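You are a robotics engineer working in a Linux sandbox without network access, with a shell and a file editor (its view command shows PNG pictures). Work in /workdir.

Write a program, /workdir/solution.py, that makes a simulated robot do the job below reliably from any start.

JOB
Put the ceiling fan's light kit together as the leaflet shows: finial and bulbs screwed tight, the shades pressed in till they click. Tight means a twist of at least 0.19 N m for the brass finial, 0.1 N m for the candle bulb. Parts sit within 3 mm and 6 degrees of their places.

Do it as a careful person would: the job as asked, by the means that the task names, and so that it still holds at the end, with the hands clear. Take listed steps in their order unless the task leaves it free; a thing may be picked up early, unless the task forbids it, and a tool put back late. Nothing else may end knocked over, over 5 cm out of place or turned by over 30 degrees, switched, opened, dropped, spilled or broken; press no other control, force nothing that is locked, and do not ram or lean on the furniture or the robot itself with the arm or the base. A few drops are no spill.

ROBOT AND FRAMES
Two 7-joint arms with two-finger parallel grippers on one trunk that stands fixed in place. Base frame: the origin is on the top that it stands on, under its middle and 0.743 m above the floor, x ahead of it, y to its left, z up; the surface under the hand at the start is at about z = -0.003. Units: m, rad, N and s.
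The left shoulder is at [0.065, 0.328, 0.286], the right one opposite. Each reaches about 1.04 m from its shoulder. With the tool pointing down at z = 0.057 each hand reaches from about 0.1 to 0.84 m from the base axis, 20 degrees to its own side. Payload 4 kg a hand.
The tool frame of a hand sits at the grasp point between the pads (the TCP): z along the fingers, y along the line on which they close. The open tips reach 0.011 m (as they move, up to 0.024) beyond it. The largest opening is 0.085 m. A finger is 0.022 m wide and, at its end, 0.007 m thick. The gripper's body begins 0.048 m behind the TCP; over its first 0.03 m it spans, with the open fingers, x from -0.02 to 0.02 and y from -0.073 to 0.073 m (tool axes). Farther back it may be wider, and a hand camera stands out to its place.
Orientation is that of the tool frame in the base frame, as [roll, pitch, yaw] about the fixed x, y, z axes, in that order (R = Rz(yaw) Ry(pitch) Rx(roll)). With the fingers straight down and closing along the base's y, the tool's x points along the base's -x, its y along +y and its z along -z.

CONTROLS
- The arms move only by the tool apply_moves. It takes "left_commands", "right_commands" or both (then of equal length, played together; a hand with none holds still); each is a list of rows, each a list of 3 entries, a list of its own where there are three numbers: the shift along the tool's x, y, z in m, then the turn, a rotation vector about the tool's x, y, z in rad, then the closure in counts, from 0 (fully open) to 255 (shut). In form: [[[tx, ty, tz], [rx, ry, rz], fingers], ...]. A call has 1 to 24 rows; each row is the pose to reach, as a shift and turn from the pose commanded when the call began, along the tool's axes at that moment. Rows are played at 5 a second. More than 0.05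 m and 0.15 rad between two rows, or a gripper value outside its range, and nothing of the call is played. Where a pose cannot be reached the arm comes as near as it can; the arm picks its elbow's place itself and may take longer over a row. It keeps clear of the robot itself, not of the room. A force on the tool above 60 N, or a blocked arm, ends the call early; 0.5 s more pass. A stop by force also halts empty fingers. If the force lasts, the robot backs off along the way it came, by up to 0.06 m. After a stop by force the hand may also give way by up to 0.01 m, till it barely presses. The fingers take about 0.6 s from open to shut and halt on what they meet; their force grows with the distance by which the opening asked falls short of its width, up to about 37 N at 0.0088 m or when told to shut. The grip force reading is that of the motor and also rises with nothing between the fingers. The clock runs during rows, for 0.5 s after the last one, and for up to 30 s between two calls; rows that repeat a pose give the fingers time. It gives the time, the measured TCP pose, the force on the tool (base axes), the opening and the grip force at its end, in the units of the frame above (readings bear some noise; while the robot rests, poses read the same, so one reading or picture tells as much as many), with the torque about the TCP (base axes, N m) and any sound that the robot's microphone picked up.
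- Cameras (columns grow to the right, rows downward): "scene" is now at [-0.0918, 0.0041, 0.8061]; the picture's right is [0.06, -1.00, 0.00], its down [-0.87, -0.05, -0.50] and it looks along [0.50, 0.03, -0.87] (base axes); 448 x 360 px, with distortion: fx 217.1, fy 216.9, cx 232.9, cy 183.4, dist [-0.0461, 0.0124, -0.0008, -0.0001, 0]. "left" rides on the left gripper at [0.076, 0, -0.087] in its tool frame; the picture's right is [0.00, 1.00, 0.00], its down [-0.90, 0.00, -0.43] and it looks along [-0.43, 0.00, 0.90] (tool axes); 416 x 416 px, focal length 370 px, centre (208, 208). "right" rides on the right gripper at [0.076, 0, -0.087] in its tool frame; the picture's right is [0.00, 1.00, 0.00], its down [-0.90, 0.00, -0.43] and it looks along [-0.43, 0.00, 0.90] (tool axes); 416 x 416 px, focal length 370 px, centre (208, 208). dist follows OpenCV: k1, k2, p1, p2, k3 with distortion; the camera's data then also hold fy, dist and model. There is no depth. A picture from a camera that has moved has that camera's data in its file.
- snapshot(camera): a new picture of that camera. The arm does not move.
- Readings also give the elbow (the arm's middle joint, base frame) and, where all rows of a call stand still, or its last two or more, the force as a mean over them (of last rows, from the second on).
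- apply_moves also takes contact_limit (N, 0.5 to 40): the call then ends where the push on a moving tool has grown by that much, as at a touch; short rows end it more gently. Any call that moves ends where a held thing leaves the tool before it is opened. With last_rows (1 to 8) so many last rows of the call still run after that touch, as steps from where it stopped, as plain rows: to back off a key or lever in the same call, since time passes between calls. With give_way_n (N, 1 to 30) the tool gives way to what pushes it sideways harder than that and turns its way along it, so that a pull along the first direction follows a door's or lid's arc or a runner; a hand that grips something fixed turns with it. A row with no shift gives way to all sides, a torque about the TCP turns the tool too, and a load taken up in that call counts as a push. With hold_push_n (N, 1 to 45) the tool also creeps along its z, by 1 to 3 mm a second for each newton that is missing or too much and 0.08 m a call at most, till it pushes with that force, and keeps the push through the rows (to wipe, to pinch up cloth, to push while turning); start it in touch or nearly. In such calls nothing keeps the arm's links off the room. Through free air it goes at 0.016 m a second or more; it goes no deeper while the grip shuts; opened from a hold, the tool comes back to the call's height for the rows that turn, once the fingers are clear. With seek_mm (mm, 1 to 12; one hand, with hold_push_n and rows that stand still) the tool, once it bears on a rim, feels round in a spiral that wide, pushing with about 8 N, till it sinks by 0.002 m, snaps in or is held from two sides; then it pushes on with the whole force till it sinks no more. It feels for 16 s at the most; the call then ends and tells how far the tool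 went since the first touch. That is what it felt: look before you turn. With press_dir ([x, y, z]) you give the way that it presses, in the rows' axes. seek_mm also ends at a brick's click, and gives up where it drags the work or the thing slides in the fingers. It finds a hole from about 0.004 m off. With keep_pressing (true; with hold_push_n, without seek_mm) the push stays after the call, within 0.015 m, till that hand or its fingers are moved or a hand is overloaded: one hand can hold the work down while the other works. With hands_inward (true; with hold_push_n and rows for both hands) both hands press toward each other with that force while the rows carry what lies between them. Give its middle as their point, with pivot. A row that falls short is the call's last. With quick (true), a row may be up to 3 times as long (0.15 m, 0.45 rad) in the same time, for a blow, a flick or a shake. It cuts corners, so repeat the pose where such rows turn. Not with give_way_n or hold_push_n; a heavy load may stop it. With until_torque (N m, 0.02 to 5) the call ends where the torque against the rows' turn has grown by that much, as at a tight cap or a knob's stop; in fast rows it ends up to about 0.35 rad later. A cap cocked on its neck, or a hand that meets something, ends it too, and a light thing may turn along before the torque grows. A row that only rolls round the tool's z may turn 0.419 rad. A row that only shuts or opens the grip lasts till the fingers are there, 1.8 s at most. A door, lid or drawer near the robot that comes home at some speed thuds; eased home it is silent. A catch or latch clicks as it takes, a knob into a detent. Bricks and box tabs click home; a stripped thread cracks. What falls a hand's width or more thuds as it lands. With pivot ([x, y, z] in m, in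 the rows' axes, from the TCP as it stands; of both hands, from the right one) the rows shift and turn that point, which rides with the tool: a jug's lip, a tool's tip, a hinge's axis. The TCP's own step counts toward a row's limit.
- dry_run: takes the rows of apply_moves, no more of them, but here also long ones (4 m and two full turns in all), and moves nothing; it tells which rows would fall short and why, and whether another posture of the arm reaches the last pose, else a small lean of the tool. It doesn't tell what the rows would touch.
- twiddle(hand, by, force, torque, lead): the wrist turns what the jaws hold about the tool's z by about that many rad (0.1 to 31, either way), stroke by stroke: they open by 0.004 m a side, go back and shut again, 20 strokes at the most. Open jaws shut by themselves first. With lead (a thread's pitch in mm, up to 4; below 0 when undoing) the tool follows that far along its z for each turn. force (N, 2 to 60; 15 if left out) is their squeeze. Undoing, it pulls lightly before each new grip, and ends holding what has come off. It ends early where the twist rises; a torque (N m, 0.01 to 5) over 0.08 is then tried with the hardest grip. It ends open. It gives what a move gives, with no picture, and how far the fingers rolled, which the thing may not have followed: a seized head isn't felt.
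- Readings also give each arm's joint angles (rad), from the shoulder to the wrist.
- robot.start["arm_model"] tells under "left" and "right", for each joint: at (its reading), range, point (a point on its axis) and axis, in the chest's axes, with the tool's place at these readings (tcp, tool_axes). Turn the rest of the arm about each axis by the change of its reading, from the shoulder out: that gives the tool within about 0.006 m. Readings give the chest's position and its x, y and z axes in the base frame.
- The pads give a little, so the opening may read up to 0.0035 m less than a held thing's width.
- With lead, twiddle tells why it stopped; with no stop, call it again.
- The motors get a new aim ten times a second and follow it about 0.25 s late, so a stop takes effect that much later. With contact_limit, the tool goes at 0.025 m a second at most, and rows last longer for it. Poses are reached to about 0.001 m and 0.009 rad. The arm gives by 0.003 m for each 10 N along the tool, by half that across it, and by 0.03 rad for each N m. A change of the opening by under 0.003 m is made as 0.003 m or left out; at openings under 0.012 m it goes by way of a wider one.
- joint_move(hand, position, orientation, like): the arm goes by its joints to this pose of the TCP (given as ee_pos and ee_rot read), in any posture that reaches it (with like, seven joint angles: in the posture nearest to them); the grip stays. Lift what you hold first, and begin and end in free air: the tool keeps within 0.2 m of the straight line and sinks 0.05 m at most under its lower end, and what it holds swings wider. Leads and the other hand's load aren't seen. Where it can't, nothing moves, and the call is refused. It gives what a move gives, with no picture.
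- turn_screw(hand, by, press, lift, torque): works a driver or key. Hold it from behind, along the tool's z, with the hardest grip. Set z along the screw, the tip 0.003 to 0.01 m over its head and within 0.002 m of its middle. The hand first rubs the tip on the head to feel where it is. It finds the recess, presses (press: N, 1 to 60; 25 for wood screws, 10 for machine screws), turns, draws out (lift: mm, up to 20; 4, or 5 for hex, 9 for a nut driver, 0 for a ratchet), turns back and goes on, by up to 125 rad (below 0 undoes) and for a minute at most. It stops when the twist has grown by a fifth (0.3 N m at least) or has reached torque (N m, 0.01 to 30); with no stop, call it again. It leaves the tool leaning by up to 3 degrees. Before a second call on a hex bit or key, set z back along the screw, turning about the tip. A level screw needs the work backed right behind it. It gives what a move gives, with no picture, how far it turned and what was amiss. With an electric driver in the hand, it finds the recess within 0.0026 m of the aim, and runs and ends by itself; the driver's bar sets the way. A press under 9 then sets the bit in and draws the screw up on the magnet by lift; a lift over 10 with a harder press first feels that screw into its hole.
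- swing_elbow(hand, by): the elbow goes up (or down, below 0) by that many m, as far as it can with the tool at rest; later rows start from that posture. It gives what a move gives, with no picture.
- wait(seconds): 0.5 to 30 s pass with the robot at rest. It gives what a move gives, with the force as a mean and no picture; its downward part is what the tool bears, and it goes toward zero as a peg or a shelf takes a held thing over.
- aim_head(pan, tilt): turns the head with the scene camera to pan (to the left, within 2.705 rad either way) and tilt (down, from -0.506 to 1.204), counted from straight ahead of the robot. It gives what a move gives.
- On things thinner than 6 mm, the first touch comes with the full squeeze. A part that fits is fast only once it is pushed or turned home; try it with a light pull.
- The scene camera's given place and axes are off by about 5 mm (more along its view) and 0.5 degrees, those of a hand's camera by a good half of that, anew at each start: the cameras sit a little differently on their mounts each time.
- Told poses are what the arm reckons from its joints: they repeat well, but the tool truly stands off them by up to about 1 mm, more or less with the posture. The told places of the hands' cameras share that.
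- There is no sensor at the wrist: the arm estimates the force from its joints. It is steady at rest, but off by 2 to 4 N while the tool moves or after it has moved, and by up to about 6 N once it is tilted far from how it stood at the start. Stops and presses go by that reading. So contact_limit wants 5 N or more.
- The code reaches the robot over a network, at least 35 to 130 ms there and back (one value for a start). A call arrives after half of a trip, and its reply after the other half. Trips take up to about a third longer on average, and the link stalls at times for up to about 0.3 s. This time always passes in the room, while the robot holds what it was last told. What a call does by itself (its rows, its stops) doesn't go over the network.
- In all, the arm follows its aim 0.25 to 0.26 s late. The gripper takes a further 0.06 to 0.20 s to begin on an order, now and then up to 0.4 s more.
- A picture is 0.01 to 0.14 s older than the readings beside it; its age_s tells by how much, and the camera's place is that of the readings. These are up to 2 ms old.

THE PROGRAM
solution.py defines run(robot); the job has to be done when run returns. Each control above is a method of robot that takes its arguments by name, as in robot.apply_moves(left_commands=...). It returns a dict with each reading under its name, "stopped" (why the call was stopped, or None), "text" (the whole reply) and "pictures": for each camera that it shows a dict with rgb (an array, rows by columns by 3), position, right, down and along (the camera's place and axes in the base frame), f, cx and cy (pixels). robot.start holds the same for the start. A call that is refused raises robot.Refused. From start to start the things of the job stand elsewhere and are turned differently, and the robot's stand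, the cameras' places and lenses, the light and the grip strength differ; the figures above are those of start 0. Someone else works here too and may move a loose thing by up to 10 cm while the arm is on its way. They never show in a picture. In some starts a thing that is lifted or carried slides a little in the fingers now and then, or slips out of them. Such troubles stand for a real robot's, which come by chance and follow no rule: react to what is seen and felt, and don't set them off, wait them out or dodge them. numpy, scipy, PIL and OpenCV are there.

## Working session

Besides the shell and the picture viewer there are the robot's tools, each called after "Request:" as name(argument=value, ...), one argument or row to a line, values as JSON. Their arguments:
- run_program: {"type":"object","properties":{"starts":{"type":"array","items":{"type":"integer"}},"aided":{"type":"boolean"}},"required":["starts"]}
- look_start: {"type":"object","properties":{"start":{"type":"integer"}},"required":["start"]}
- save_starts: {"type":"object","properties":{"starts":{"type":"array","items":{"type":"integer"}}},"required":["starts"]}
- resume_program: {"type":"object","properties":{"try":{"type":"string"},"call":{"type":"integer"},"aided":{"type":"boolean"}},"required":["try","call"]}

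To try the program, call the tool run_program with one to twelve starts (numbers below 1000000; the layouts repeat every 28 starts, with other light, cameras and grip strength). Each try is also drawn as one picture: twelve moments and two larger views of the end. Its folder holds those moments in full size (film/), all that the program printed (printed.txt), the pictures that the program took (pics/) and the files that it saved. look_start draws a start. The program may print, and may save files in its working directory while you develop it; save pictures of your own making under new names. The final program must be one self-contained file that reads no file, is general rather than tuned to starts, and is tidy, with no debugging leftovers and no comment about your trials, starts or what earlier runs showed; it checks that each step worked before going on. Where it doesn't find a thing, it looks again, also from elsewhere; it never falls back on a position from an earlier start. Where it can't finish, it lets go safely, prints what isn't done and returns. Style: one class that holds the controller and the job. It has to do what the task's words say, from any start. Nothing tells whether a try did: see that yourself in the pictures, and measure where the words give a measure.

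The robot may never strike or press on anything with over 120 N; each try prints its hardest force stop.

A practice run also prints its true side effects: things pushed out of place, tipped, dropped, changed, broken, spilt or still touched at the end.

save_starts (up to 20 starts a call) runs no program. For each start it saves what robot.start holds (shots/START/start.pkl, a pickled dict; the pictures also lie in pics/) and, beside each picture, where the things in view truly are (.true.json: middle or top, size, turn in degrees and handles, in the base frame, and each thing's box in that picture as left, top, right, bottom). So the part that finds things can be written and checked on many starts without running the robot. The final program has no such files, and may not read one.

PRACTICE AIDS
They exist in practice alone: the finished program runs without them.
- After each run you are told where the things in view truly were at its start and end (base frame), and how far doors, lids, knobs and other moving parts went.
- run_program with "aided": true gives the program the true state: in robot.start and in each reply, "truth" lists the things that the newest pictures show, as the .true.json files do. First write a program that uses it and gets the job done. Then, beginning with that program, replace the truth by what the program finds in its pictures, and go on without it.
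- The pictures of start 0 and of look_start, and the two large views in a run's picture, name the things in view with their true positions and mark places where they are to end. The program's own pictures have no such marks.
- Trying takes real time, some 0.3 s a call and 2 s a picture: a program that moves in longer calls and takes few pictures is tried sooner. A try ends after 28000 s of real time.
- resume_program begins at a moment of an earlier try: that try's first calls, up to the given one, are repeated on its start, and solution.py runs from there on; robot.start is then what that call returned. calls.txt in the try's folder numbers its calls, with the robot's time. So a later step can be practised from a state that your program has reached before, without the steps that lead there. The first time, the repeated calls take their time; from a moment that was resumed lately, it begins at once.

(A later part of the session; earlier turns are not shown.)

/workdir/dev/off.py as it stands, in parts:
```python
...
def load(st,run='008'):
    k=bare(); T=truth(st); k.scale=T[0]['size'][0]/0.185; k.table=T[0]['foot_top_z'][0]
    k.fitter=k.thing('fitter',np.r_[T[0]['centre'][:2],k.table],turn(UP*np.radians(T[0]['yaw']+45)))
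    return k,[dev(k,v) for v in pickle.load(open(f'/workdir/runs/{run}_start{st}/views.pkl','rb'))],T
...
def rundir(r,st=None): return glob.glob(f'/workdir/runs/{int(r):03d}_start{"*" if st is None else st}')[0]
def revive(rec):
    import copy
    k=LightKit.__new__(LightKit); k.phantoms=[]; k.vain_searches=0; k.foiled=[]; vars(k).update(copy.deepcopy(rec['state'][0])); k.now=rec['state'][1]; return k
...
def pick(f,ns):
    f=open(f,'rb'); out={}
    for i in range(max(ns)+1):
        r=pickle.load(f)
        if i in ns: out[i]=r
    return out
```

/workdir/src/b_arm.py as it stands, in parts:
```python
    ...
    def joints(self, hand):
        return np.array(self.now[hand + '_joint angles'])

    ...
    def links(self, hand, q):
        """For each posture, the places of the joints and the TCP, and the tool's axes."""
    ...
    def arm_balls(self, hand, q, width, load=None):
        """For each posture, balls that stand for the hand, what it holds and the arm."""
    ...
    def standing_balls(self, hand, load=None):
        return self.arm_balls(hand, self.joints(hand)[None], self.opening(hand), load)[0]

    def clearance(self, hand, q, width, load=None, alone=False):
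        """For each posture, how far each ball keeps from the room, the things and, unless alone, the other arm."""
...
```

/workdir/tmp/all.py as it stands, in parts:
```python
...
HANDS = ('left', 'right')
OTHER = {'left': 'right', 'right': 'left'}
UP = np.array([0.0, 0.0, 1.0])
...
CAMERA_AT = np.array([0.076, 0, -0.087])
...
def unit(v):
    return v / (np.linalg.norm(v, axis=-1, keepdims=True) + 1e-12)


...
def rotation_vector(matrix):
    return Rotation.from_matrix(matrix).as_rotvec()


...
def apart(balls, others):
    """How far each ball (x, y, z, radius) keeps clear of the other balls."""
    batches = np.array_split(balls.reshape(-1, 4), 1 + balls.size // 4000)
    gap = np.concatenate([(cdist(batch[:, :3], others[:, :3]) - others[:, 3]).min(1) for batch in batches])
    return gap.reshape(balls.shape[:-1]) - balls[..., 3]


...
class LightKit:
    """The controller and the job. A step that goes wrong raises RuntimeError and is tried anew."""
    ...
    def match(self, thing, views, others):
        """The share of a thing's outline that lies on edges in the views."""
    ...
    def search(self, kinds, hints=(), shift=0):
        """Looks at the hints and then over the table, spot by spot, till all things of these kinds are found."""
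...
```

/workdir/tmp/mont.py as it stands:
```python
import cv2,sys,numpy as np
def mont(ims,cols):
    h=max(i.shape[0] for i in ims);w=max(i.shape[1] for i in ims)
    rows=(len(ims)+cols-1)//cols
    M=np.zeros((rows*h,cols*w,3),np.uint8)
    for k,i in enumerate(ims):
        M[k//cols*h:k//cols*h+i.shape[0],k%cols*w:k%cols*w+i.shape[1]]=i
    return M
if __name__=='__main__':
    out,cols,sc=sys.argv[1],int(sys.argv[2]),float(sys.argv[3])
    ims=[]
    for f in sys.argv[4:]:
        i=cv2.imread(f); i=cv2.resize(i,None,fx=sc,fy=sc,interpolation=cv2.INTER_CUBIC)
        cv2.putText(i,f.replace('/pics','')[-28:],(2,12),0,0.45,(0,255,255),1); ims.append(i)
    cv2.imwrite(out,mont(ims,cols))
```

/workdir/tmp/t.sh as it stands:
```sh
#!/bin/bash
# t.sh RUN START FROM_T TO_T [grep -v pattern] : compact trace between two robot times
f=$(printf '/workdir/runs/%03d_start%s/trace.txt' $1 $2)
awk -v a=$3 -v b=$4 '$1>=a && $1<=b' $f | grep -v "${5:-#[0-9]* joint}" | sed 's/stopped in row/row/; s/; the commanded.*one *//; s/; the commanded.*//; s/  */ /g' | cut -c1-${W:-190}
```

```bash
cd /workdir && for s in 280 283 284; do echo == $s; f=runs/054_start$s/trace.txt; n=$(grep -n 'no clear way' $f | head -1 | cut -d: -f1); sed -n $((n-7)),$((n+1))p $f | sed 's/  */ /g' | cut -c1-170; done; for s in 287 295; do echo == $s; f=runs/054_start$s/trace.txt; n=$(grep -n 'RuntimeError' $f | head -1 | cut -d: -f1); sed -n $((n-12)),$((n+1))p $f | grep -v ' off ' | sed 's/  */ /g' | cut -c1-170; sed -n $((n+1)),$((n+60))p $f | grep 'found' | head -3| sed 's/  */ /g'; done
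```

```text
== 280
1250.5 111 snap left v92 [ 0.389 -0.129 0.417] [-0.08 0.25 -0.96]
1250.5 112 fitter <fitter [0.4297 0.0144 0.049 ] [0.75 0.66 0. ] 0.68> [v92] [ 0. 0. -0.2]
1250.5 112 gauge <bulb [ 0.3638 -0.0443 0.0907] [-0. 0.01 1. ] 0.72> 2 [v92] -> True
1250.5 112 has_dropped <bulb [ 0.3638 -0.0443 0.0907] [-0. 0.01 1. ] 0.72> 2 -> True
1250.5 112 STEP at call 457 scale 0.934 table -0.0018
1250.5 112 >screw bulb 2
1250.5 112 >hold_fitter 2 [ 0.3638 -0.0439 0.1102] 0.0434
1250.5 120 !hold_fitter RuntimeError('there is no clear way for the right arm')
1250.5 120 !screw RuntimeError('there is no clear way for the right arm')
== 283
 666.7 80 snap left v57 [ 0.537 -0.115 0.328] [-0.4 0.29 -0.87]
 666.7 81 fitter <fitter [0.4657 0.0485 0.049 ] [0.39 0.92 0. ] 0.76> [v57] [ 0. -0. -0.]
 666.7 81 gauge <bulb [ 0.4295 -0.0367 0.096 ] [-0.01 0.01 1. ] 0.80> 2 [v57] -> True
 666.7 81 has_dropped <bulb [ 0.4295 -0.0367 0.096 ] [-0.01 0.01 1. ] 0.80> 2 -> True
 666.7 81 STEP at call 263 scale 0.980 table -0.0011
 666.7 81 >screw bulb 2
 666.7 81 >hold_fitter 2 [ 0.4295 -0.0364 0.1151] 0.0449
 666.7 83 !hold_fitter RuntimeError('there is no clear way for the right arm')
 666.7 83 !screw RuntimeError('there is no clear way for the right arm')
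== 284
 350.5 59 snap right v36 [0.424 0.158 0.36 ] [-0. -0.5 -0.87]
 350.5 59 fitter <fitter [0.4244 0.0083 0.0497] [0.67 0.74 0. ] 0.68> [v36] [ 0. -0. -0.1]
 350.5 59 gauge <finial [0.4247 0.0082 0.091 ] [-0. 0. 1.] 0.53> None [v36] -> True
 350.5 59 has_dropped <finial [0.4247 0.0082 0.091 ] [-0. 0. 1.] 0.53> None -> True
 350.5 59 STEP at call 133 scale 0.945 table -0.0006
 350.5 59 >screw finial None
 350.5 59 >hold_fitter None [0.4244 0.0083 0.1026] 0.0379
 350.5 64 !hold_fitter RuntimeError('there is no clear way for the left arm')
 350.5 64 !screw RuntimeError('there is no clear way for the left arm')
== 287
 246.4 60 snap right v28 [0.129 0.238 0.18 ] [ 0.29 0.4 -0.87]
 246.4 60 refit <bulb [0.1987 0.2575 0.013 ] [ 0.63 -0.77 0.09] 0.71> [v27 v28] True
 246.4 60 refit <finial [0.1888 0.3164 0.0089] [-0.65 -0.76 -0. ] 0.69> [v27 v28] True
 246.4 60 refit <finial [0.1888 0.3163 0.0089] [-0.65 -0.76 -0. ] 0.70> [v27 v28] True
 246.4 60 plans <finial [0.1888 0.3163 0.0089] [-0.65 -0.76 -0. ] 0.70> 5 [plan(8.2 right direct=True z=[ 0.07 0.28 -0.96] lean=75)]
 248.2 60 #89 apply r [0.192, 0.2773, 0.0917] F[-1.6, -0.7, 0.1] M-0.17 w0.0329 rows2 
 250.9 60 #90 joint r [0.188, 0.3011, 0.0861] dq 0.00 q[ 1.38 0.81 -0. 1.42 0.03 0.61 2.59] 
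 250.9 60 snap right v29 [0.132 0.222 0.149] [ 0.34 0.56 -0.75]
 250.9 60 refit <finial [0.1889 0.3164 0.0095] [-0.64 -0.77 0.01] 0.71> [v27 v28 v29] True
 251.7 60 #92 apply r [0.1909, 0.3056, 0.0726] F[-0.5, -0.7, -0.2] M0.04 w0.0329 rows1 
 254.3 60 #93 apply r [0.1942, 0.3184, 0.0291] F[-1.1, 1.1, 0.7] M-0.02 w0.0329 rows10 
 255.6 60 #94 apply r [0.1937, 0.3181, 0.0288] F[-1.2, 1.2, 0.4] M-0.17 w0.0 rows2 
 255.6 60 !fetch RuntimeError('the finial is not between the fingers')
 255.6 60 >take_stock
 294.0 66 found <finial [0.2534 0.308 0.0092] [-0.89 -0.46 0.01] 0.61>
== 295
 265.8 55 refit <finial [0.2026 0.3198 0.0128] [-0.02 -0.03 1. ] 0.63> [v26 v27] True
 265.8 55 plans <finial [0.2026 0.3198 0.0128] [-0.02 -0.03 1. ] 0.63> 4 [plan(15.3 right direct=True z=[ 0.02 0.03 -1. ] lean=0)]
 267.7 55 #102 apply r [0.2134, 0.2664, 0.0854] F[0.1, 1.8, 1.3] M0.09 w0.0308 rows2 
 269.2 55 #103 joint r [0.2128, 0.2667, 0.1354] dq 0.00 q[ 1.09 0.67 0. 1.73 2.05 -0.53 0.18] 
 272.9 55 #104 joint r [0.4041, 0.3845, 0.1802] dq 0.01 q[ 1.23 0.84 0.02 1.33 1.03 0.31 -0.01] 
 276.6 55 #105 joint r [0.1997, 0.3176, 0.0857] dq 0.01 q[ 1.36 1.02 -0.01 0.92 0.02 1.17 -0.19] 
 276.6 55 snap right v28 [0.228 0.385 0.175] [-0.15 -0.37 -0.92]
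 276.6 55 refit <finial [0.2027 0.32 0.0127] [-0.02 -0.03 1. ] 0.68> [v26 v27 v28] True
 277.4 55 #107 apply r [0.202, 0.3181, 0.0712] F[-1.1, 0.7, -0.3] M-0.13 w0.0308 rows1 
 280.0 55 #108 apply r [0.2021, 0.319, 0.0247] F[-1.4, 1.3, -1.4] M-0.01 w0.0308 rows10 
 281.3 55 #109 apply r [0.2021, 0.3191, 0.0251] F[-2.1, 0.7, -1.4] M-0.03 w0.0 rows2 
 281.3 55 !fetch RuntimeError('the finial is not between the fingers')
 281.3 55 >take_stock
 320.9 60 found <finial [0.2727 0.2944 0.0115] [-0.01 0.03 1. ] 0.56>
```

```bash
cd /workdir && cat > tmp/o6.py <<'EOF'
exec(open('/workdir/dev/off.py').read())
S=pick(rundir(54,280)+'/views.pkl',[51,52]); k=revive(S[51]); k2=revive(S[52])
tr=k2.trail['left'][len(k.trail['left']):]
print('right',k.joints('right'),k.links('right',k.joints('right')[None])[0][0,[1,3,5,7]])
for q in tr+[np.array([1.07,0.01,-0.02,1.95,0.02,0,0.58]),np.array([ 1.37,-0.07,-0.08,1.96,-0.04,0.2,0.67])]:
    g=k.clearance('left',q[None],0.03)[0]; j,R=k.links('left',q[None])
    b=k.arm_balls('left',q[None],0.03)[0]
    print(np.round(q,2),'tcp',np.round(j[0,7],2),'elbow',np.round(j[0,3],2),'wrist',np.round(j[0,5],2),'cam',np.round(j[0,7]+R[0]@CAMERA_AT,2),'gap %.3f'%g.min(), 'other %.3f'%apart(b,k.standing_balls('right')).min())
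EOF
python3 tmp/o6.py; ls runs/054_start280/film; sed -n 255,260p runs/054_start280/calls.txt; W=150 tmp/t.sh 54 280 775 960 '#[0-9]\| off \|snap\|fitter <\|refit\|gauge\|has_dr\|let_go\|plans' | head -20
```

```text
right [-0.449 -0.103  0.091  1.503  0.007  1.599 -0.962] [[ 0.0577 -0.335   0.2858]
 [ 0.0192 -0.3164  0.7044]
 [ 0.2881 -0.4704  0.7577]
 [ 0.3263 -0.4921  0.4514]]
[ 1.09  0.01 -0.01  1.95 -0.32 -0.    0.93] tcp [ 0.32 -0.19  0.47] elbow [0.07 0.33 0.71] wrist [0.19 0.07 0.59] cam [ 0.26 -0.16  0.56] gap 0.025 other 0.186
[ 1.26  0.77  0.    1.73 -1.8  -1.2   0.7 ] tcp [ 0.48 -0.05  0.2 ] elbow [0.16 0.05 0.59] wrist [ 0.21 -0.13  0.33] cam [ 0.43 -0.07  0.31] gap 0.025 other 0.164
[-0.55 -0.1   0.    1.5   0.    1.6   0.67] tcp [0.33 0.49 0.45] elbow [0.02 0.31 0.7 ] wrist [0.29 0.47 0.76] cam [0.39 0.48 0.55] gap 0.025 other 0.469
[ 0.12  0.44  0.    1.26 -0.62  1.54  1.34] tcp [0.5  0.09 0.38] elbow [0.24 0.31 0.67] wrist [0.55 0.27 0.63] cam [0.53 0.08 0.49] gap 0.025 other 0.508
[ 1.07  0.01 -0.02  1.95  0.02  0.    0.58] tcp [ 0.33 -0.19  0.47] elbow [0.07 0.33 0.71] wrist [0.2  0.07 0.59] cam [ 0.26 -0.16  0.56] gap 0.025 other 0.192
[ 1.37 -0.07 -0.08  1.96 -0.04  0.2   0.67] tcp [ 0.12 -0.2   0.45] elbow [0.06 0.36 0.71] wrist [0.09 0.06 0.61] cam [ 0.07 -0.16  0.55] gap 0.009 other 0.060
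00_0s.png
01_49s.png
02_142s.png
03_214s.png
04_311s.png
05_447s.png
06_615s.png
07_849s.png
08_1164s.png
09_1362s.png
10_1597s.png
11_1815s.png
255 751.3 s apply_moves
256 755.3 s joint_move
257 758.1 s joint_move
258 759.5 s joint_move
259 762.9 s joint_move
260 766.1 s joint_move
 781.5 82 STEP at call 267 scale 0.934 table -0.0018
 781.5 82 >fetch <bulb [0.2458 0.1228 0.019 ] [-0.41 0.91 0.06] 0.83>
 789.4 84 found no bulb
 812.5 85 >set_in left
 848.7 90 measure_load left [v58 v59 v60] -> <bulb [0.3718 0.0698 0.114 ] [0. 0.01 1. ] 0.70>
 856.7 90 STEP at call 300 scale 0.934 table -0.0018
 856.7 90 >screw bulb 1
 856.7 90 >hold_fitter 1 [0.3712 0.0749 0.1095] 0.0434
 893.9 91 hold_fitter 1 [0.3712 0.0749 0.1095] 0.0434 -> right
 958.4 92 STEP at call 338 scale 0.934 table -0.0018
 958.4 92 >fetch <bulb [0.2062 0.1616 0.0201] [-0.78 -0.62 0.04] 0.78>
```

View /workdir/runs/054_start280/film.png

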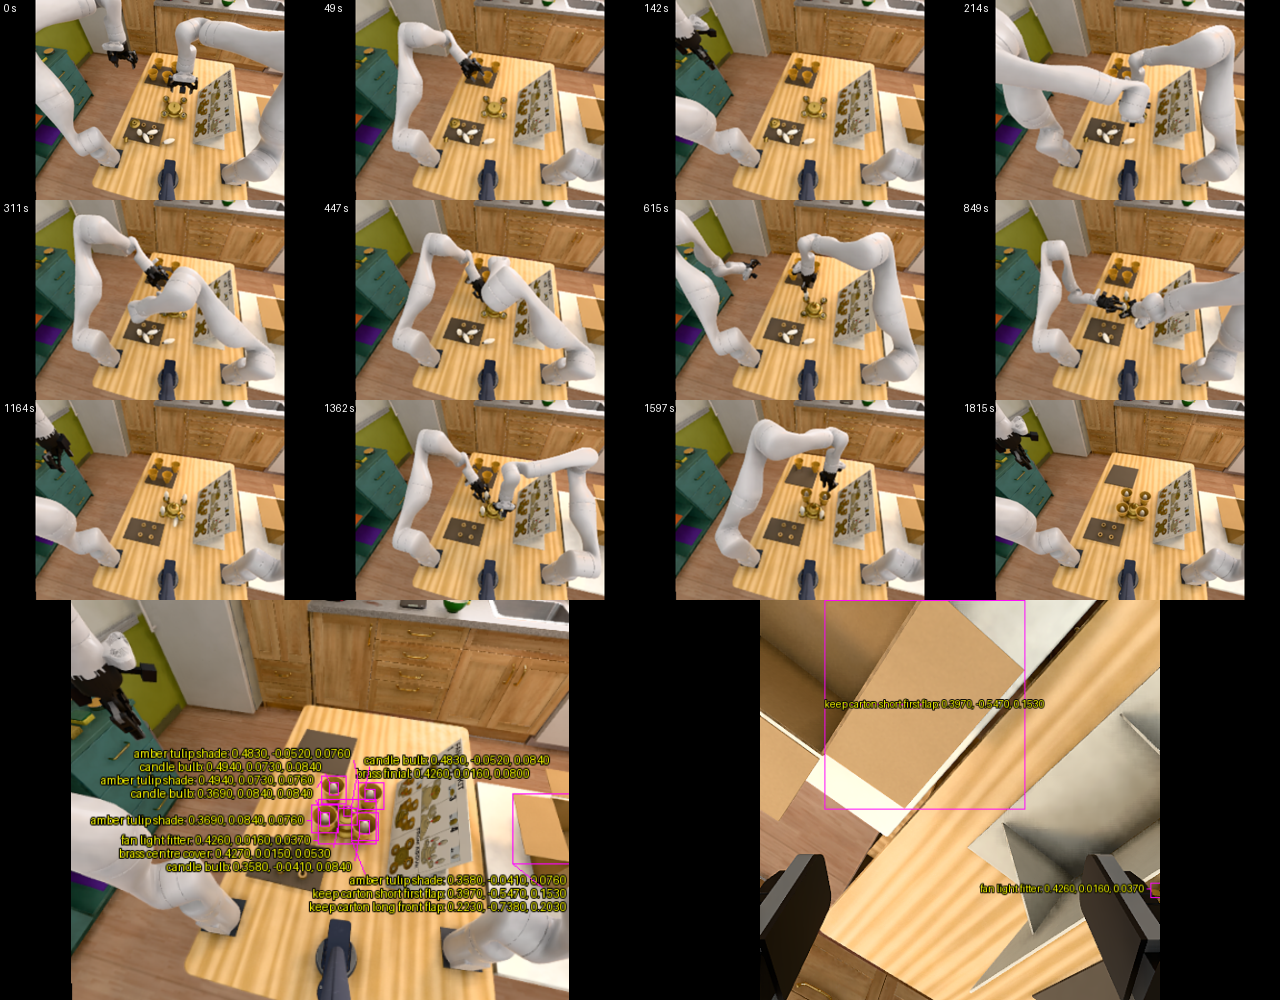

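```bash
cd /workdir; cat tmp/jd.py; tail -3 runs/054_start280/printed.txt
```

```text
import glob,re,numpy as np,pickle
rows=[]
for d in sorted(glob.glob('runs/052_start*')+glob.glob('runs/049_start*')):
    try: L=open(d+'/trace.txt').read().splitlines()
    except: continue
    J={int(l.split()[0]):np.array(re.search(r'\[(.*?)\]',l).group(1).split(),float) for l in open(d+'/joints.txt')}
    q={};t0=0;c0=0
    for l in L:
        m=re.match(r'\s*(\S+)\s+(\S+)\s+#(\d+) (\w+) (\w) ',l)
        if 'snap ' in l: t0,c0=float(l.split()[0]),float(l.split()[1])
        if not m: continue
        t,c,n,kind,h=float(m[1]),float(m[2]),int(m[3]),m[4],m[5]
        q1=J[n] if kind=='apply' else np.array(re.search(r' q\[(.*?)\]',l).group(1).split(),float)
        if kind=='joint' and h in q and c-c0<=1: rows.append((d[5:],n,h,t-t0,q[h],q1))
        q[h]=q1;t0,c0=t,c
pickle.dump(rows,open('tmp/jd.pkl','wb'))
import cv2
im=np.full((700,900,3),255,np.uint8)
for r in rows:
    x=np.abs(r[5]-r[4]).max(); sp=(r[0],r[1]) in(('052_start48',210),('052_start54',476),('052_start54',477),('052_start54',510),('052_start54',511))
    cv2.circle(im,(int(x*150),700-int(r[3]*35)),5 if sp else 1,(0,0,255) if sp else (0,0,0),-1)
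for i in range(7): cv2.line(im,(i*150,0),(i*150,700),(200,200,200))
for i in range(0,20,5): cv2.line(im,(0,700-i*35),(900,700-i*35),(200,200,200))
cv2.imwrite('tmp/v.png',im); print(len(rows))
Setback: there is no clear way for the right arm.
The light kit is put together.
t 1815.3 cpu 173 calls 708 pics 141 undone [] MB 267
```

```bash
cd /workdir && cat > tmp/legs.py <<'EOF'
exec(open('/workdir/dev/off.py').read())
import re
legs=[]
class Out(Exception): pass
for d in sorted(glob.glob('runs/04[6-9]_*')+glob.glob('runs/05*')):
    st=sorted(glob.glob(d+'/state*.pkl'),key=lambda f:int(f.split('state')[-1][:-4]))
    if not st or not os.path.exists(d+'/joints.txt'): continue
    k=LightKit.__new__(LightKit); vars(k).update(pickle.load(open(st[-1],'rb')))
    L=open(d+'/trace.txt').read().splitlines()
    if '>get_ready' not in L[0]: continue
    J={int(l.split()[0]):np.array(re.search(r'\[(.*?)\]',l).group(1).split(),float) for l in open(d+'/joints.txt')}
    ev=[];t0=c0=0
    for l in L:
        m=re.match(r'\s*(\S+)\s+(\S+)\s+#(\d+) (\w+) (\w) ',l)
        if 'snap ' in l: t0,c0=float(l.split()[0]),c0
        if '!call Refused' in l: ev.append(dict(kind='ref'))
        if not m: continue
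        t,c,n,kind,h=float(m[1]),float(m[2]),int(m[3]),m[4],m[5]
        q1=J[n] if kind=='apply' else np.array(re.search(r' q\[(.*?)\]',l).group(1).split(),float)
        w=float(re.search(r' w(\S+)',l).group(1)) if kind=='apply' else None
        ev.append(dict(kind=kind,h={'l':'left','r':'right'}[h],q=q1,dt=t-t0,dc=c-c0,n=n,w=w)); t0,c0=t,c
    q={};W={};i=0;ti={h:0 for h in HANDS}
    def swing(h,goal,halv=3):
        global i
        qq=np.linspace(q[h],goal,9); tcp=k.links(h,qq)[0][:,7]
        sinks=min(tcp[0,2],tcp[-1,2])-tcp[:,2].min(); strays=np.linalg.norm(tcp-np.linspace(tcp[0],tcp[-1],9),axis=1).max()
        if i>=len(ev): raise Out
        e=ev[i]
        near=e['kind']=='joint' and np.linalg.norm(k.links(h,e['q'][None])[0][0,7]-tcp[-1])<0.015 and np.abs(e['q']-goal).max()<np.abs(e['q']-qq[4]).max()
        if near or not halv or (sinks<0.035 and strays<0.15 and e['kind']=='ref') or (sinks<0.033 and strays<0.147):
            if e['kind']=='apply': raise Out
            i+=1
            legs.append(dict(run=d[5:],h=h,a=q[h],b=goal,ref=e['kind']=='ref',dt=e.get('dt'),dc=e.get('dc'),n=e.get('n'),other=q[OTHER[h]],w=W[h],sinks=sinks,strays=strays,end=e.get('q')))
            if e['kind']=='joint':
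                q[h]=e['q']
                if not near: raise Out
                return True
        return halv>0 and swing(h,qq[4],halv-1) and swing(h,goal,halv-1)
    lost=0
    while i<len(ev):
        e=ev[i]
        if e['kind']=='apply': q[e['h']]=e['q']; W[e['h']]=e['w']; i+=1; continue
        nxt=next((x for x in ev[i:] if x['kind']=='joint'),None)
        if nxt is None: break
        h=nxt['h']
        if ti[h]>=len(k.trail[h]): break
        g=k.trail[h][ti[h]]; ti[h]+=1
        try:
            if not swing(h,g): print(d,'gave up'); break
        except Out: print(d,'lost at',ev[min(i,len(ev)-1)].get('n')); break
pickle.dump((legs,k.arms),open('tmp/legs.pkl','wb')); print(len(legs),sum(l['ref'] for l in legs))
EOF
python3 tmp/legs.py
```

```text
runs/049_start18 lost at 598
runs/049_start19 lost at 71
runs/049_start20 lost at 575
runs/049_start24 lost at 55
runs/049_start25 lost at 48
runs/049_start42 lost at 332
runs/052_start110 lost at 118
runs/052_start138 lost at 161
runs/052_start151 lost at 111
runs/052_start166 lost at 106
runs/052_start45 lost at 229
runs/052_start82 lost at 141
runs/053_start194 lost at 86
runs/053_start34 lost at 215
runs/053_start48 lost at 525
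runs/054_start280 lost at None
runs/054_start281 lost at 470
runs/054_start282 lost at 198
runs/054_start285 lost at 518
runs/054_start287 lost at 85
runs/054_start289 lost at 509
runs/054_start293 lost at 49
runs/054_start294 lost at 360
runs/054_start295 lost at 682
7397 73
```

```bash
cd /workdir && cat > tmp/legs2.py <<'EOF'
exec(open('/workdir/dev/off.py').read())
legs,arms=pickle.load(open('tmp/legs.pkl','rb')); k=LightKit.__new__(LightKit); k.arms=arms
for l in legs:
    qq=np.linspace(l['a'],l['b'],21); j,R=k.links(l['h'],qq); tcp=j[:,7]
    u=unit(tcp[-1]-tcp[0]); t=np.clip((tcp-tcp[0])@u,0,np.linalg.norm(tcp[-1]-tcp[0]))
    l['line']=np.linalg.norm(tcp-tcp[0]-t[:,None]*u,axis=1).max()
    up0=R[0].T@UP; tilt=np.arccos(np.clip((R@up0)[:,2],-1,1)); l['tilt']=tilt.max(); l['tiltend']=tilt[-1]
    l['held']=l['w']<0.08
    b=k.arm_balls(l['h'],qq,l['w']); o=k.arm_balls(OTHER[l['h']],l['other'][None],0.06)[0]
    l['other_gap']=apart(b,o).min(); l['mast']=(np.hypot(b[...,0],b[...,1])-b[...,3]).min(); l['low']=(b[...,2]-b[...,3]).min()
    l['rise']=tcp[:,2].max()-max(tcp[0,2],tcp[-1,2]); l['z']=(tcp[0,2],tcp[-1,2]); l['dq']=np.abs(l['a']-l['b']).max()
pickle.dump((legs,arms),open('tmp/legs.pkl','wb'))
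for l in legs:
    if l['ref']: print(l['run'][1:3]+':'+l['run'][9:],l['h'][0],'w%.0f'%(l['w']*1e3),'sink %.0f line %.0f tilt %.1f/%.1f oth %.0f mast %.0f low %.0f'%(l['sinks']*1e3,l['line']*1e3,l['tilt'],l['tiltend'],l['other_gap']*1e3,l['mast']*1e3,l['low']*1e3),' '.join('%.1f'%x for x in l['a']),'|',' '.join('%.1f'%x for x in l['b']))
EOF
python3 tmp/legs2.py
```

```text
49:20 r w32 sink 0 line 26 tilt 1.5/1.5 oth 166 mast 92 low 60 1.3 0.6 0.0 1.9 0.4 0.9 0.6 | 1.2 0.9 -0.0 1.4 1.3 1.2 -2.2
49:20 l w31 sink 0 line 64 tilt 0.4/0.4 oth 212 mast 195 low 311 0.4 0.4 0.0 1.2 1.8 -1.1 -0.1 | 0.8 0.6 0.0 1.5 1.4 0.2 0.2
49:21 r w26 sink 0 line 31 tilt 0.3/0.2 oth 224 mast 201 low 198 0.5 1.0 -0.0 0.9 -0.9 0.6 -0.2 | 0.9 0.9 -0.0 1.1 -1.7 -0.2 0.0
49:21 r w32 sink 0 line 9 tilt 1.5/1.5 oth 143 mast 123 low 60 0.7 1.0 0.0 1.1 0.6 1.0 -1.7 | 1.2 1.0 -0.0 1.0 1.0 1.4 1.2
49:21 l w6 sink 4 line 22 tilt 0.6/0.0 oth 469 mast 277 low 204 0.1 0.9 -0.1 0.8 0.0 1.1 2.5 | 0.4 0.8 0.0 1.0 -0.4 1.4 -2.2
49:21 l w6 sink 1 line 6 tilt 0.6/0.6 oth 525 mast 300 low 204 0.1 0.9 -0.1 0.8 0.0 1.1 2.5 | 0.2 0.8 -0.0 0.9 -0.2 1.3 0.1
49:22 l w26 sink 11 line 50 tilt 1.6/1.6 oth 541 mast 308 low 60 -0.6 0.8 0.0 2.2 2.8 -1.2 -0.0 | -0.1 0.4 0.0 1.9 2.3 -0.8 2.0
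49:23 l w29 sink 10 line 69 tilt 1.5/1.5 oth 150 mast 69 low 43 1.2 0.4 -0.0 2.3 -0.0 0.5 2.4 | 1.3 1.2 0.0 1.4 1.1 1.9 -2.6
49:23 l w29 sink 0 line 24 tilt 2.2/2.2 oth 150 mast 69 low 61 1.3 0.8 -0.0 1.8 0.5 1.2 -0.1 | 1.3 1.2 0.0 1.4 1.1 1.9 -2.6
49:23 l w5 sink 0 line 6 tilt 0.5/0.5 oth 519 mast 297 low 108 0.2 1.1 -0.1 0.6 0.1 1.1 2.1 | 0.2 0.7 -0.0 0.9 -0.1 1.5 -0.2
49:26 r w31 sink 0 line 82 tilt 0.8/0.8 oth 532 mast 302 low 188 0.1 0.7 -0.3 1.4 -2.3 -0.7 1.9 | -0.2 0.3 -0.1 1.5 -1.1 0.4 1.9
49:26 r w31 sink 0 line 27 tilt 0.5/0.5 oth 532 mast 302 low 383 -0.1 0.5 -0.2 1.4 -1.7 -0.2 1.9 | -0.2 0.3 -0.1 1.5 -1.1 0.4 1.9
49:43 r w29 sink 30 line 79 tilt 1.5/1.5 oth 84 mast 29 low 28 1.5 0.7 0.0 1.7 0.4 0.3 1.4 | 1.3 1.1 -0.0 1.1 1.0 1.9 -2.4
49:43 l w72 sink 17 line 127 tilt 1.1/1.1 oth 348 mast 235 low 54 0.1 1.1 -0.0 0.7 -0.4 1.1 2.5 | 0.7 0.8 -0.0 1.5 1.6 1.4 -0.5
52:138 l w85 sink 0 line 54 tilt 1.8/1.8 oth 71 mast 68 low 184 0.9 0.5 -0.0 1.8 0.9 1.8 0.7 | 1.3 0.9 -0.0 2.1 1.8 1.9 2.0
52:138 l w85 sink 0 line 13 tilt 0.9/0.9 oth 71 mast 132 low 268 0.9 0.5 -0.0 1.8 0.9 1.8 0.7 | 1.1 0.7 -0.0 2.0 1.3 1.8 1.4
52:138 l w85 sink 0 line 16 tilt 1.0/1.0 oth 84 mast 68 low 184 1.1 0.7 -0.0 2.0 1.3 1.9 1.4 | 1.3 0.9 -0.0 2.1 1.8 1.9 2.0
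52:166 r w32 sink 0 line 69 tilt 0.5/0.4 oth 273 mast 176 low 62 0.0 1.3 -0.0 0.3 -0.1 1.3 -1.0 | 0.9 0.7 -0.0 1.4 0.4 1.3 1.6
52:26 l w85 sink 0 line 55 tilt 1.8/1.8 oth 72 mast 69 low 183 0.9 0.5 -0.0 1.8 0.9 1.8 0.8 | 1.3 0.9 -0.0 2.1 1.8 1.9 2.0
52:26 l w85 sink 0 line 14 tilt 0.9/0.9 oth 72 mast 131 low 267 0.9 0.5 -0.0 1.8 0.9 1.8 0.8 | 1.1 0.7 -0.0 2.0 1.3 1.8 1.4
52:54 r w32 sink 0 line 67 tilt 0.5/0.4 oth 274 mast 177 low 61 0.0 1.3 0.0 0.3 -0.1 1.3 -1.0 | 0.9 0.7 0.0 1.4 0.4 1.3 1.6
52:54 r w36 sink 0 line 19 tilt 0.7/0.5 oth 549 mast 312 low 53 -0.0 1.2 0.0 0.5 -0.4 1.4 -2.3 | 0.0 0.6 -0.0 0.9 -0.4 1.4 1.8
52:54 l w32 sink 0 line 18 tilt 1.5/1.5 oth 246 mast 194 low 63 0.6 1.2 -0.1 0.8 0.7 0.6 -0.9 | 0.9 0.7 0.0 1.3 0.9 0.9 1.5
52:55 r w32 sink 0 line 47 tilt 1.6/1.6 oth 130 mast 82 low 228 1.3 0.6 0.1 1.6 2.4 0.3 0.4 | 1.3 0.8 0.0 1.4 1.7 1.1 -1.0
52:68 l w25 sink 2 line 52 tilt 1.6/1.6 oth 570 mast 325 low 61 -0.8 0.6 0.0 2.3 2.7 -0.9 -0.1 | -0.2 0.6 0.0 1.9 2.1 -1.0 2.3
52:82 r w32 sink 0 line 68 tilt 0.5/0.4 oth 272 mast 176 low 64 0.0 1.3 -0.0 0.4 -0.1 1.3 -1.0 | 0.9 0.7 -0.0 1.4 0.4 1.3 1.6
53:110 r w32 sink 0 line 69 tilt 0.4/0.4 oth 274 mast 177 low 60 0.0 1.3 -0.0 0.3 -0.1 1.3 -1.0 | 0.9 0.7 -0.0 1.4 0.4 1.3 1.6
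53:110 l w32 sink 0 line 20 tilt 1.5/1.5 oth 289 mast 202 low 62 0.7 1.2 -0.0 0.7 0.7 0.7 -1.1 | 0.8 0.6 0.0 1.6 1.1 0.6 1.5
53:110 r w31 sink 0 line 63 tilt 0.9/0.9 oth 129 mast 159 low 266 1.0 0.6 -0.1 1.5 -0.5 0.1 1.0 | 0.9 0.4 -0.0 1.6 -1.3 -0.7 0.5
53:166 r w32 sink 0 line 68 tilt 0.5/0.4 oth 277 mast 176 low 63 0.0 1.3 -0.0 0.3 -0.1 1.3 -1.0 | 0.9 0.7 -0.0 1.4 0.4 1.3 1.6
53:166 r w26 sink 7 line 121 tilt 1.3/1.3 oth 550 mast 321 low 53 0.2 1.2 0.0 0.6 -0.0 1.4 0.7 | -0.1 1.1 0.0 1.2 1.0 -0.6 -0.8
53:179 l w31 sink 0 line 20 tilt 1.5/1.5 oth 165 mast 107 low 66 1.2 0.5 0.0 2.3 0.6 0.9 0.8 | 1.2 0.7 0.0 1.6 1.0 1.3 -2.3
53:179 r w85 sink 0 line 112 tilt 1.2/1.2 oth 73 mast 70 low 236 0.9 0.0 0.1 2.3 -0.1 -0.1 -0.0 | 1.3 0.7 0.0 2.2 -1.6 -1.9 1.0
53:179 r w85 sink 0 line 27 tilt 0.8/0.8 oth 71 mast 70 low 236 1.1 0.4 0.1 2.2 -0.8 -1.0 0.5 | 1.3 0.7 0.0 2.2 -1.6 -1.9 1.0
53:179 l w7 sink 0 line 34 tilt 1.0/0.8 oth 318 mast 207 low 115 0.2 1.0 0.0 0.8 -0.2 0.7 -2.4 | 0.8 0.7 0.0 1.1 0.6 1.1 0.8
53:194 l w85 sink 0 line 55 tilt 1.8/1.8 oth 74 mast 68 low 184 0.9 0.5 -0.0 1.8 0.9 1.8 0.7 | 1.3 0.9 -0.0 2.2 1.8 1.9 2.0
53:194 l w85 sink 0 line 14 tilt 0.9/0.9 oth 74 mast 132 low 266 0.9 0.5 -0.0 1.8 0.9 1.8 0.7 | 1.1 0.7 -0.0 2.0 1.3 1.8 1.4
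53:222 l w85 sink 0 line 55 tilt 1.8/1.8 oth 70 mast 68 low 183 0.9 0.5 -0.0 1.8 0.9 1.8 0.7 | 1.3 0.9 -0.0 2.1 1.8 1.9 2.0
53:222 l w85 sink 0 line 14 tilt 0.9/0.9 oth 70 mast 132 low 266 0.9 0.5 -0.0 1.8 0.9 1.8 0.7 | 1.1 0.7 -0.0 2.0 1.3 1.8 1.4
53:222 l w85 sink 0 line 16 tilt 0.9/0.9 oth 83 mast 68 low 183 1.1 0.7 -0.0 1.9 1.3 1.9 1.4 | 1.3 0.9 -0.0 2.1 1.8 1.9 2.0
53:222 r w32 sink 0 line 132 tilt 0.5/0.5 oth 109 mast 129 low 314 1.2 0.3 -0.1 1.7 -0.4 0.3 0.4 | 0.9 0.6 -0.0 1.8 -1.5 -1.1 0.8
53:222 l w32 sink 0 line 30 tilt 1.6/1.6 oth 149 mast 137 low 115 0.7 1.2 0.0 0.7 0.7 0.8 -1.0 | 1.1 0.8 0.0 1.2 0.8 1.4 1.1
53:26 l w85 sink 0 line 54 tilt 1.8/1.8 oth 69 mast 69 low 183 0.8 0.5 -0.0 1.8 0.9 1.8 0.7 | 1.3 0.9 -0.0 2.1 1.8 1.9 2.0
53:26 l w85 sink 0 line 13 tilt 0.9/0.9 oth 69 mast 134 low 267 0.8 0.5 -0.0 1.8 0.9 1.8 0.7 | 1.1 0.7 -0.0 2.0 1.3 1.8 1.4
53:26 l w85 sink 0 line 16 tilt 0.9/0.9 oth 82 mast 69 low 183 1.1 0.7 -0.0 2.0 1.4 1.9 1.4 | 1.3 0.9 -0.0 2.1 1.8 1.9 2.0
53:26 r w26 sink 0 line 114 tilt 0.7/0.7 oth 149 mast 144 low 208 1.2 0.2 0.0 1.8 -0.3 0.1 -0.4 | 1.0 0.6 -0.0 1.9 -1.7 -1.1 0.6
53:26 l w32 sink 0 line 19 tilt 1.5/1.5 oth 290 mast 202 low 62 0.7 1.2 -0.0 0.7 0.8 0.7 -1.1 | 0.8 0.6 0.0 1.6 1.1 0.6 1.5
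53:26 r w32 sink 0 line 72 tilt 0.3/0.2 oth 177 mast 129 low 233 1.2 0.4 -0.0 1.8 -0.8 0.1 -0.2 | 1.0 0.3 -0.0 1.9 -1.7 -0.8 0.1
53:34 r w31 sink 0 line 57 tilt 1.5/1.5 oth 137 mast 99 low 62 1.2 0.8 -0.0 1.4 0.2 1.1 0.6 | 1.2 1.0 -0.0 1.2 1.4 1.4 -2.2
53:38 r w27 sink 0 line 54 tilt 1.1/1.1 oth 165 mast 103 low 72 1.1 0.9 0.0 1.4 2.3 -0.9 -1.3 | 1.2 0.8 0.0 1.5 1.7 0.1 -0.0
53:38 r w27 sink 0 line 15 tilt 0.6/0.6 oth 165 mast 103 low 82 1.1 0.9 0.1 1.5 2.0 -0.4 -0.6 | 1.2 0.8 0.0 1.5 1.7 0.1 -0.0
53:38 r w27 sink 0 line 14 tilt 1.0/1.0 oth 164 mast 109 low 97 1.2 0.8 -0.0 1.5 1.6 0.2 0.0 | 1.1 0.7 -0.0 1.8 1.6 0.7 0.9
53:48 r w31 sink 0 line 27 tilt 1.5/1.5 oth 165 mast 90 low 56 1.3 0.6 0.0 1.9 0.4 0.9 0.6 | 1.2 0.9 -0.0 1.4 1.3 1.2 -2.2
53:54 r w32 sink 0 line 65 tilt 0.5/0.4 oth 279 mast 177 low 61 0.0 1.2 -0.0 0.5 -0.1 1.2 -0.9 | 0.9 0.7 -0.0 1.4 0.4 1.3 1.6
53:54 r w32 sink 0 line 34 tilt 1.5/1.5 oth 297 mast 192 low 63 0.3 1.0 -0.0 1.2 0.5 0.5 -0.8 | 0.9 0.8 -0.0 1.4 1.1 1.1 1.1
53:54 r w32 sink 0 line 41 tilt 0.5/0.5 oth 79 mast 173 low 365 0.9 0.7 -0.1 1.0 -0.6 0.3 0.2 | 0.8 0.6 -0.0 1.2 -1.6 -0.3 0.4
53:54 r w32 sink 0 line 14 tilt 0.3/0.3 oth 187 mast 184 low 368 0.9 0.6 -0.0 1.1 -1.0 0.0 0.2 | 0.8 0.6 -0.0 1.2 -1.6 -0.3 0.4
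53:76 l w85 sink 0 line 31 tilt 2.6/2.6 oth 75 mast 313 low 132 0.1 0.9 0.0 1.2 -0.8 1.4 0.3 | -0.3 1.0 0.0 1.8 -1.4 1.8 -2.2
53:76 l w85 sink 0 line 5 tilt 1.6/1.6 oth 91 mast 343 low 130 -0.1 1.0 0.0 1.5 -1.1 1.6 -0.9 | -0.3 1.0 0.0 1.8 -1.4 1.8 -2.2
53:76 l w6 sink 0 line 23 tilt 0.9/0.0 oth 546 mast 311 low 114 0.1 1.1 -0.1 0.6 0.1 0.8 2.5 | 0.1 0.8 0.0 1.0 -0.6 1.5 -1.8
53:76 l w6 sink 0 line 6 tilt 0.9/0.9 oth 551 mast 321 low 114 0.1 1.1 -0.1 0.6 0.1 0.8 2.5 | 0.1 0.9 -0.0 0.8 -0.2 1.2 0.4
53:76 l w6 sink 0 line 7 tilt 0.9/0.9 oth 546 mast 311 low 161 0.1 0.9 -0.0 0.8 -0.2 1.2 0.3 | 0.1 0.8 0.0 1.0 -0.6 1.5 -1.8
54:280 l w29 sink 0 line 85 tilt 1.5/1.5 oth 165 mast 118 low 63 1.1 0.7 -0.0 1.7 0.0 1.1 -0.0 | 1.1 0.0 -0.0 2.0 -0.3 -0.0 0.9
54:281 l w32 sink 2 line 31 tilt 0.9/0.9 oth 264 mast 121 low 62 0.8 0.8 0.0 1.7 -0.1 1.3 -0.1 | 1.2 0.3 0.0 2.3 -1.5 0.2 0.8
54:283 r w30 sink 1 line 40 tilt 1.6/1.6 oth 102 mast 55 low 66 1.4 0.7 0.0 1.7 0.3 0.9 1.1 | 1.3 0.9 -0.0 1.5 1.0 1.7 -2.6
54:283 l w7 sink 0 line 32 tilt 1.1/0.9 oth 283 mast 200 low 117 0.2 1.0 0.1 0.9 -0.2 0.7 -2.5 | 0.8 0.7 0.0 1.0 0.4 1.0 1.0
54:284 l w24 sink 2 line 30 tilt 1.6/1.6 oth 160 mast 65 low 63 1.3 0.7 -0.0 2.3 0.4 1.0 0.1 | 1.2 0.6 0.0 1.7 0.9 1.1 -2.3
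54:284 l w29 sink 10 line 92 tilt 1.7/1.7 oth 289 mast 179 low 162 1.0 0.3 0.1 2.2 0.7 -0.1 1.5 | -0.1 0.8 0.0 1.9 2.1 -1.5 -0.4
54:285 l w26 sink 0 line 26 tilt 1.6/1.6 oth 541 mast 308 low 68 0.0 0.6 -0.0 2.3 -0.1 0.9 -0.1 | 0.0 0.8 0.0 1.5 -0.8 1.5 2.4
54:288 l w32 sink 0 line 26 tilt 0.4/0.4 oth 193 mast 81 low 62 1.2 0.7 -0.0 1.8 -1.0 0.4 -0.3 | 1.3 0.6 -0.0 2.1 -1.7 -0.4 -0.1
54:289 l w26 sink 0 line 16 tilt 1.6/1.6 oth 563 mast 329 low 55 -0.2 0.7 -0.0 1.9 -0.9 0.9 -0.8 | -0.0 0.9 0.0 1.4 -0.8 1.5 2.4
54:295 l w85 sink 0 line 22 tilt 1.7/1.7 oth 42 mast 234 low 50 -0.7 1.2 0.0 2.0 -1.1 1.5 -2.1 | -0.6 -0.1 0.0 1.5 0.0 1.6 -2.0
54:295 l w85 sink 0 line 32 tilt 2.4/2.4 oth 434 mast 315 low 153 0.1 0.9 -0.0 1.1 -0.7 1.7 0.5 | 0.0 0.8 0.0 2.0 -1.4 1.8 -1.5
```

```bash
cd /workdir && cat > tmp/legs3.py <<'EOF'
exec(open('/workdir/dev/off.py').read())
legs,arms=pickle.load(open('tmp/legs.pkl','rb')); k=LightKit.__new__(LightKit); k.arms=arms
G=[l for l in legs if not l['ref'] and l['dc']<=1]
for l in G:
    qq=np.linspace(l['a'],l['end'],21); j,R=k.links(l['h'],qq); tcp=j[:,7]
    l['len']=np.linalg.norm(np.diff(tcp,axis=0),axis=1).sum(); l['rot']=sum(np.linalg.norm(rotation_vector(R[i].T@R[i+1])) for i in range(20))
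    l['d']=np.abs(l['a']-l['end'])
pickle.dump(G,open('tmp/G.pkl','wb'))
dt=np.array([l['dt'] for l in G]); ims=[]
for name,x,s in (('dq',np.array([l['d'].max() for l in G]),90),('len',np.array([l['len'] for l in G]),450),('rot',np.array([l['rot'] for l in G]),70)):
    im=np.full((560,540,3),255,np.uint8)
    for i in range(0,20,2): cv2.line(im,(0,559-i*30),(540,559-i*30),(220,220,220))
    for l,a,b in zip(G,x,dt): cv2.circle(im,(int(a*s),559-int(b*30)),1,(0,0,255) if l['w']<0.04 else (0,0,0),-1)
    cv2.putText(im,name,(5,20),0,0.6,(255,0,0),2); ims.append(im)
cv2.imwrite('tmp/v.png',np.hstack(ims)); print(len(G))
EOF
python3 tmp/legs3.py
```

```text
6769
```

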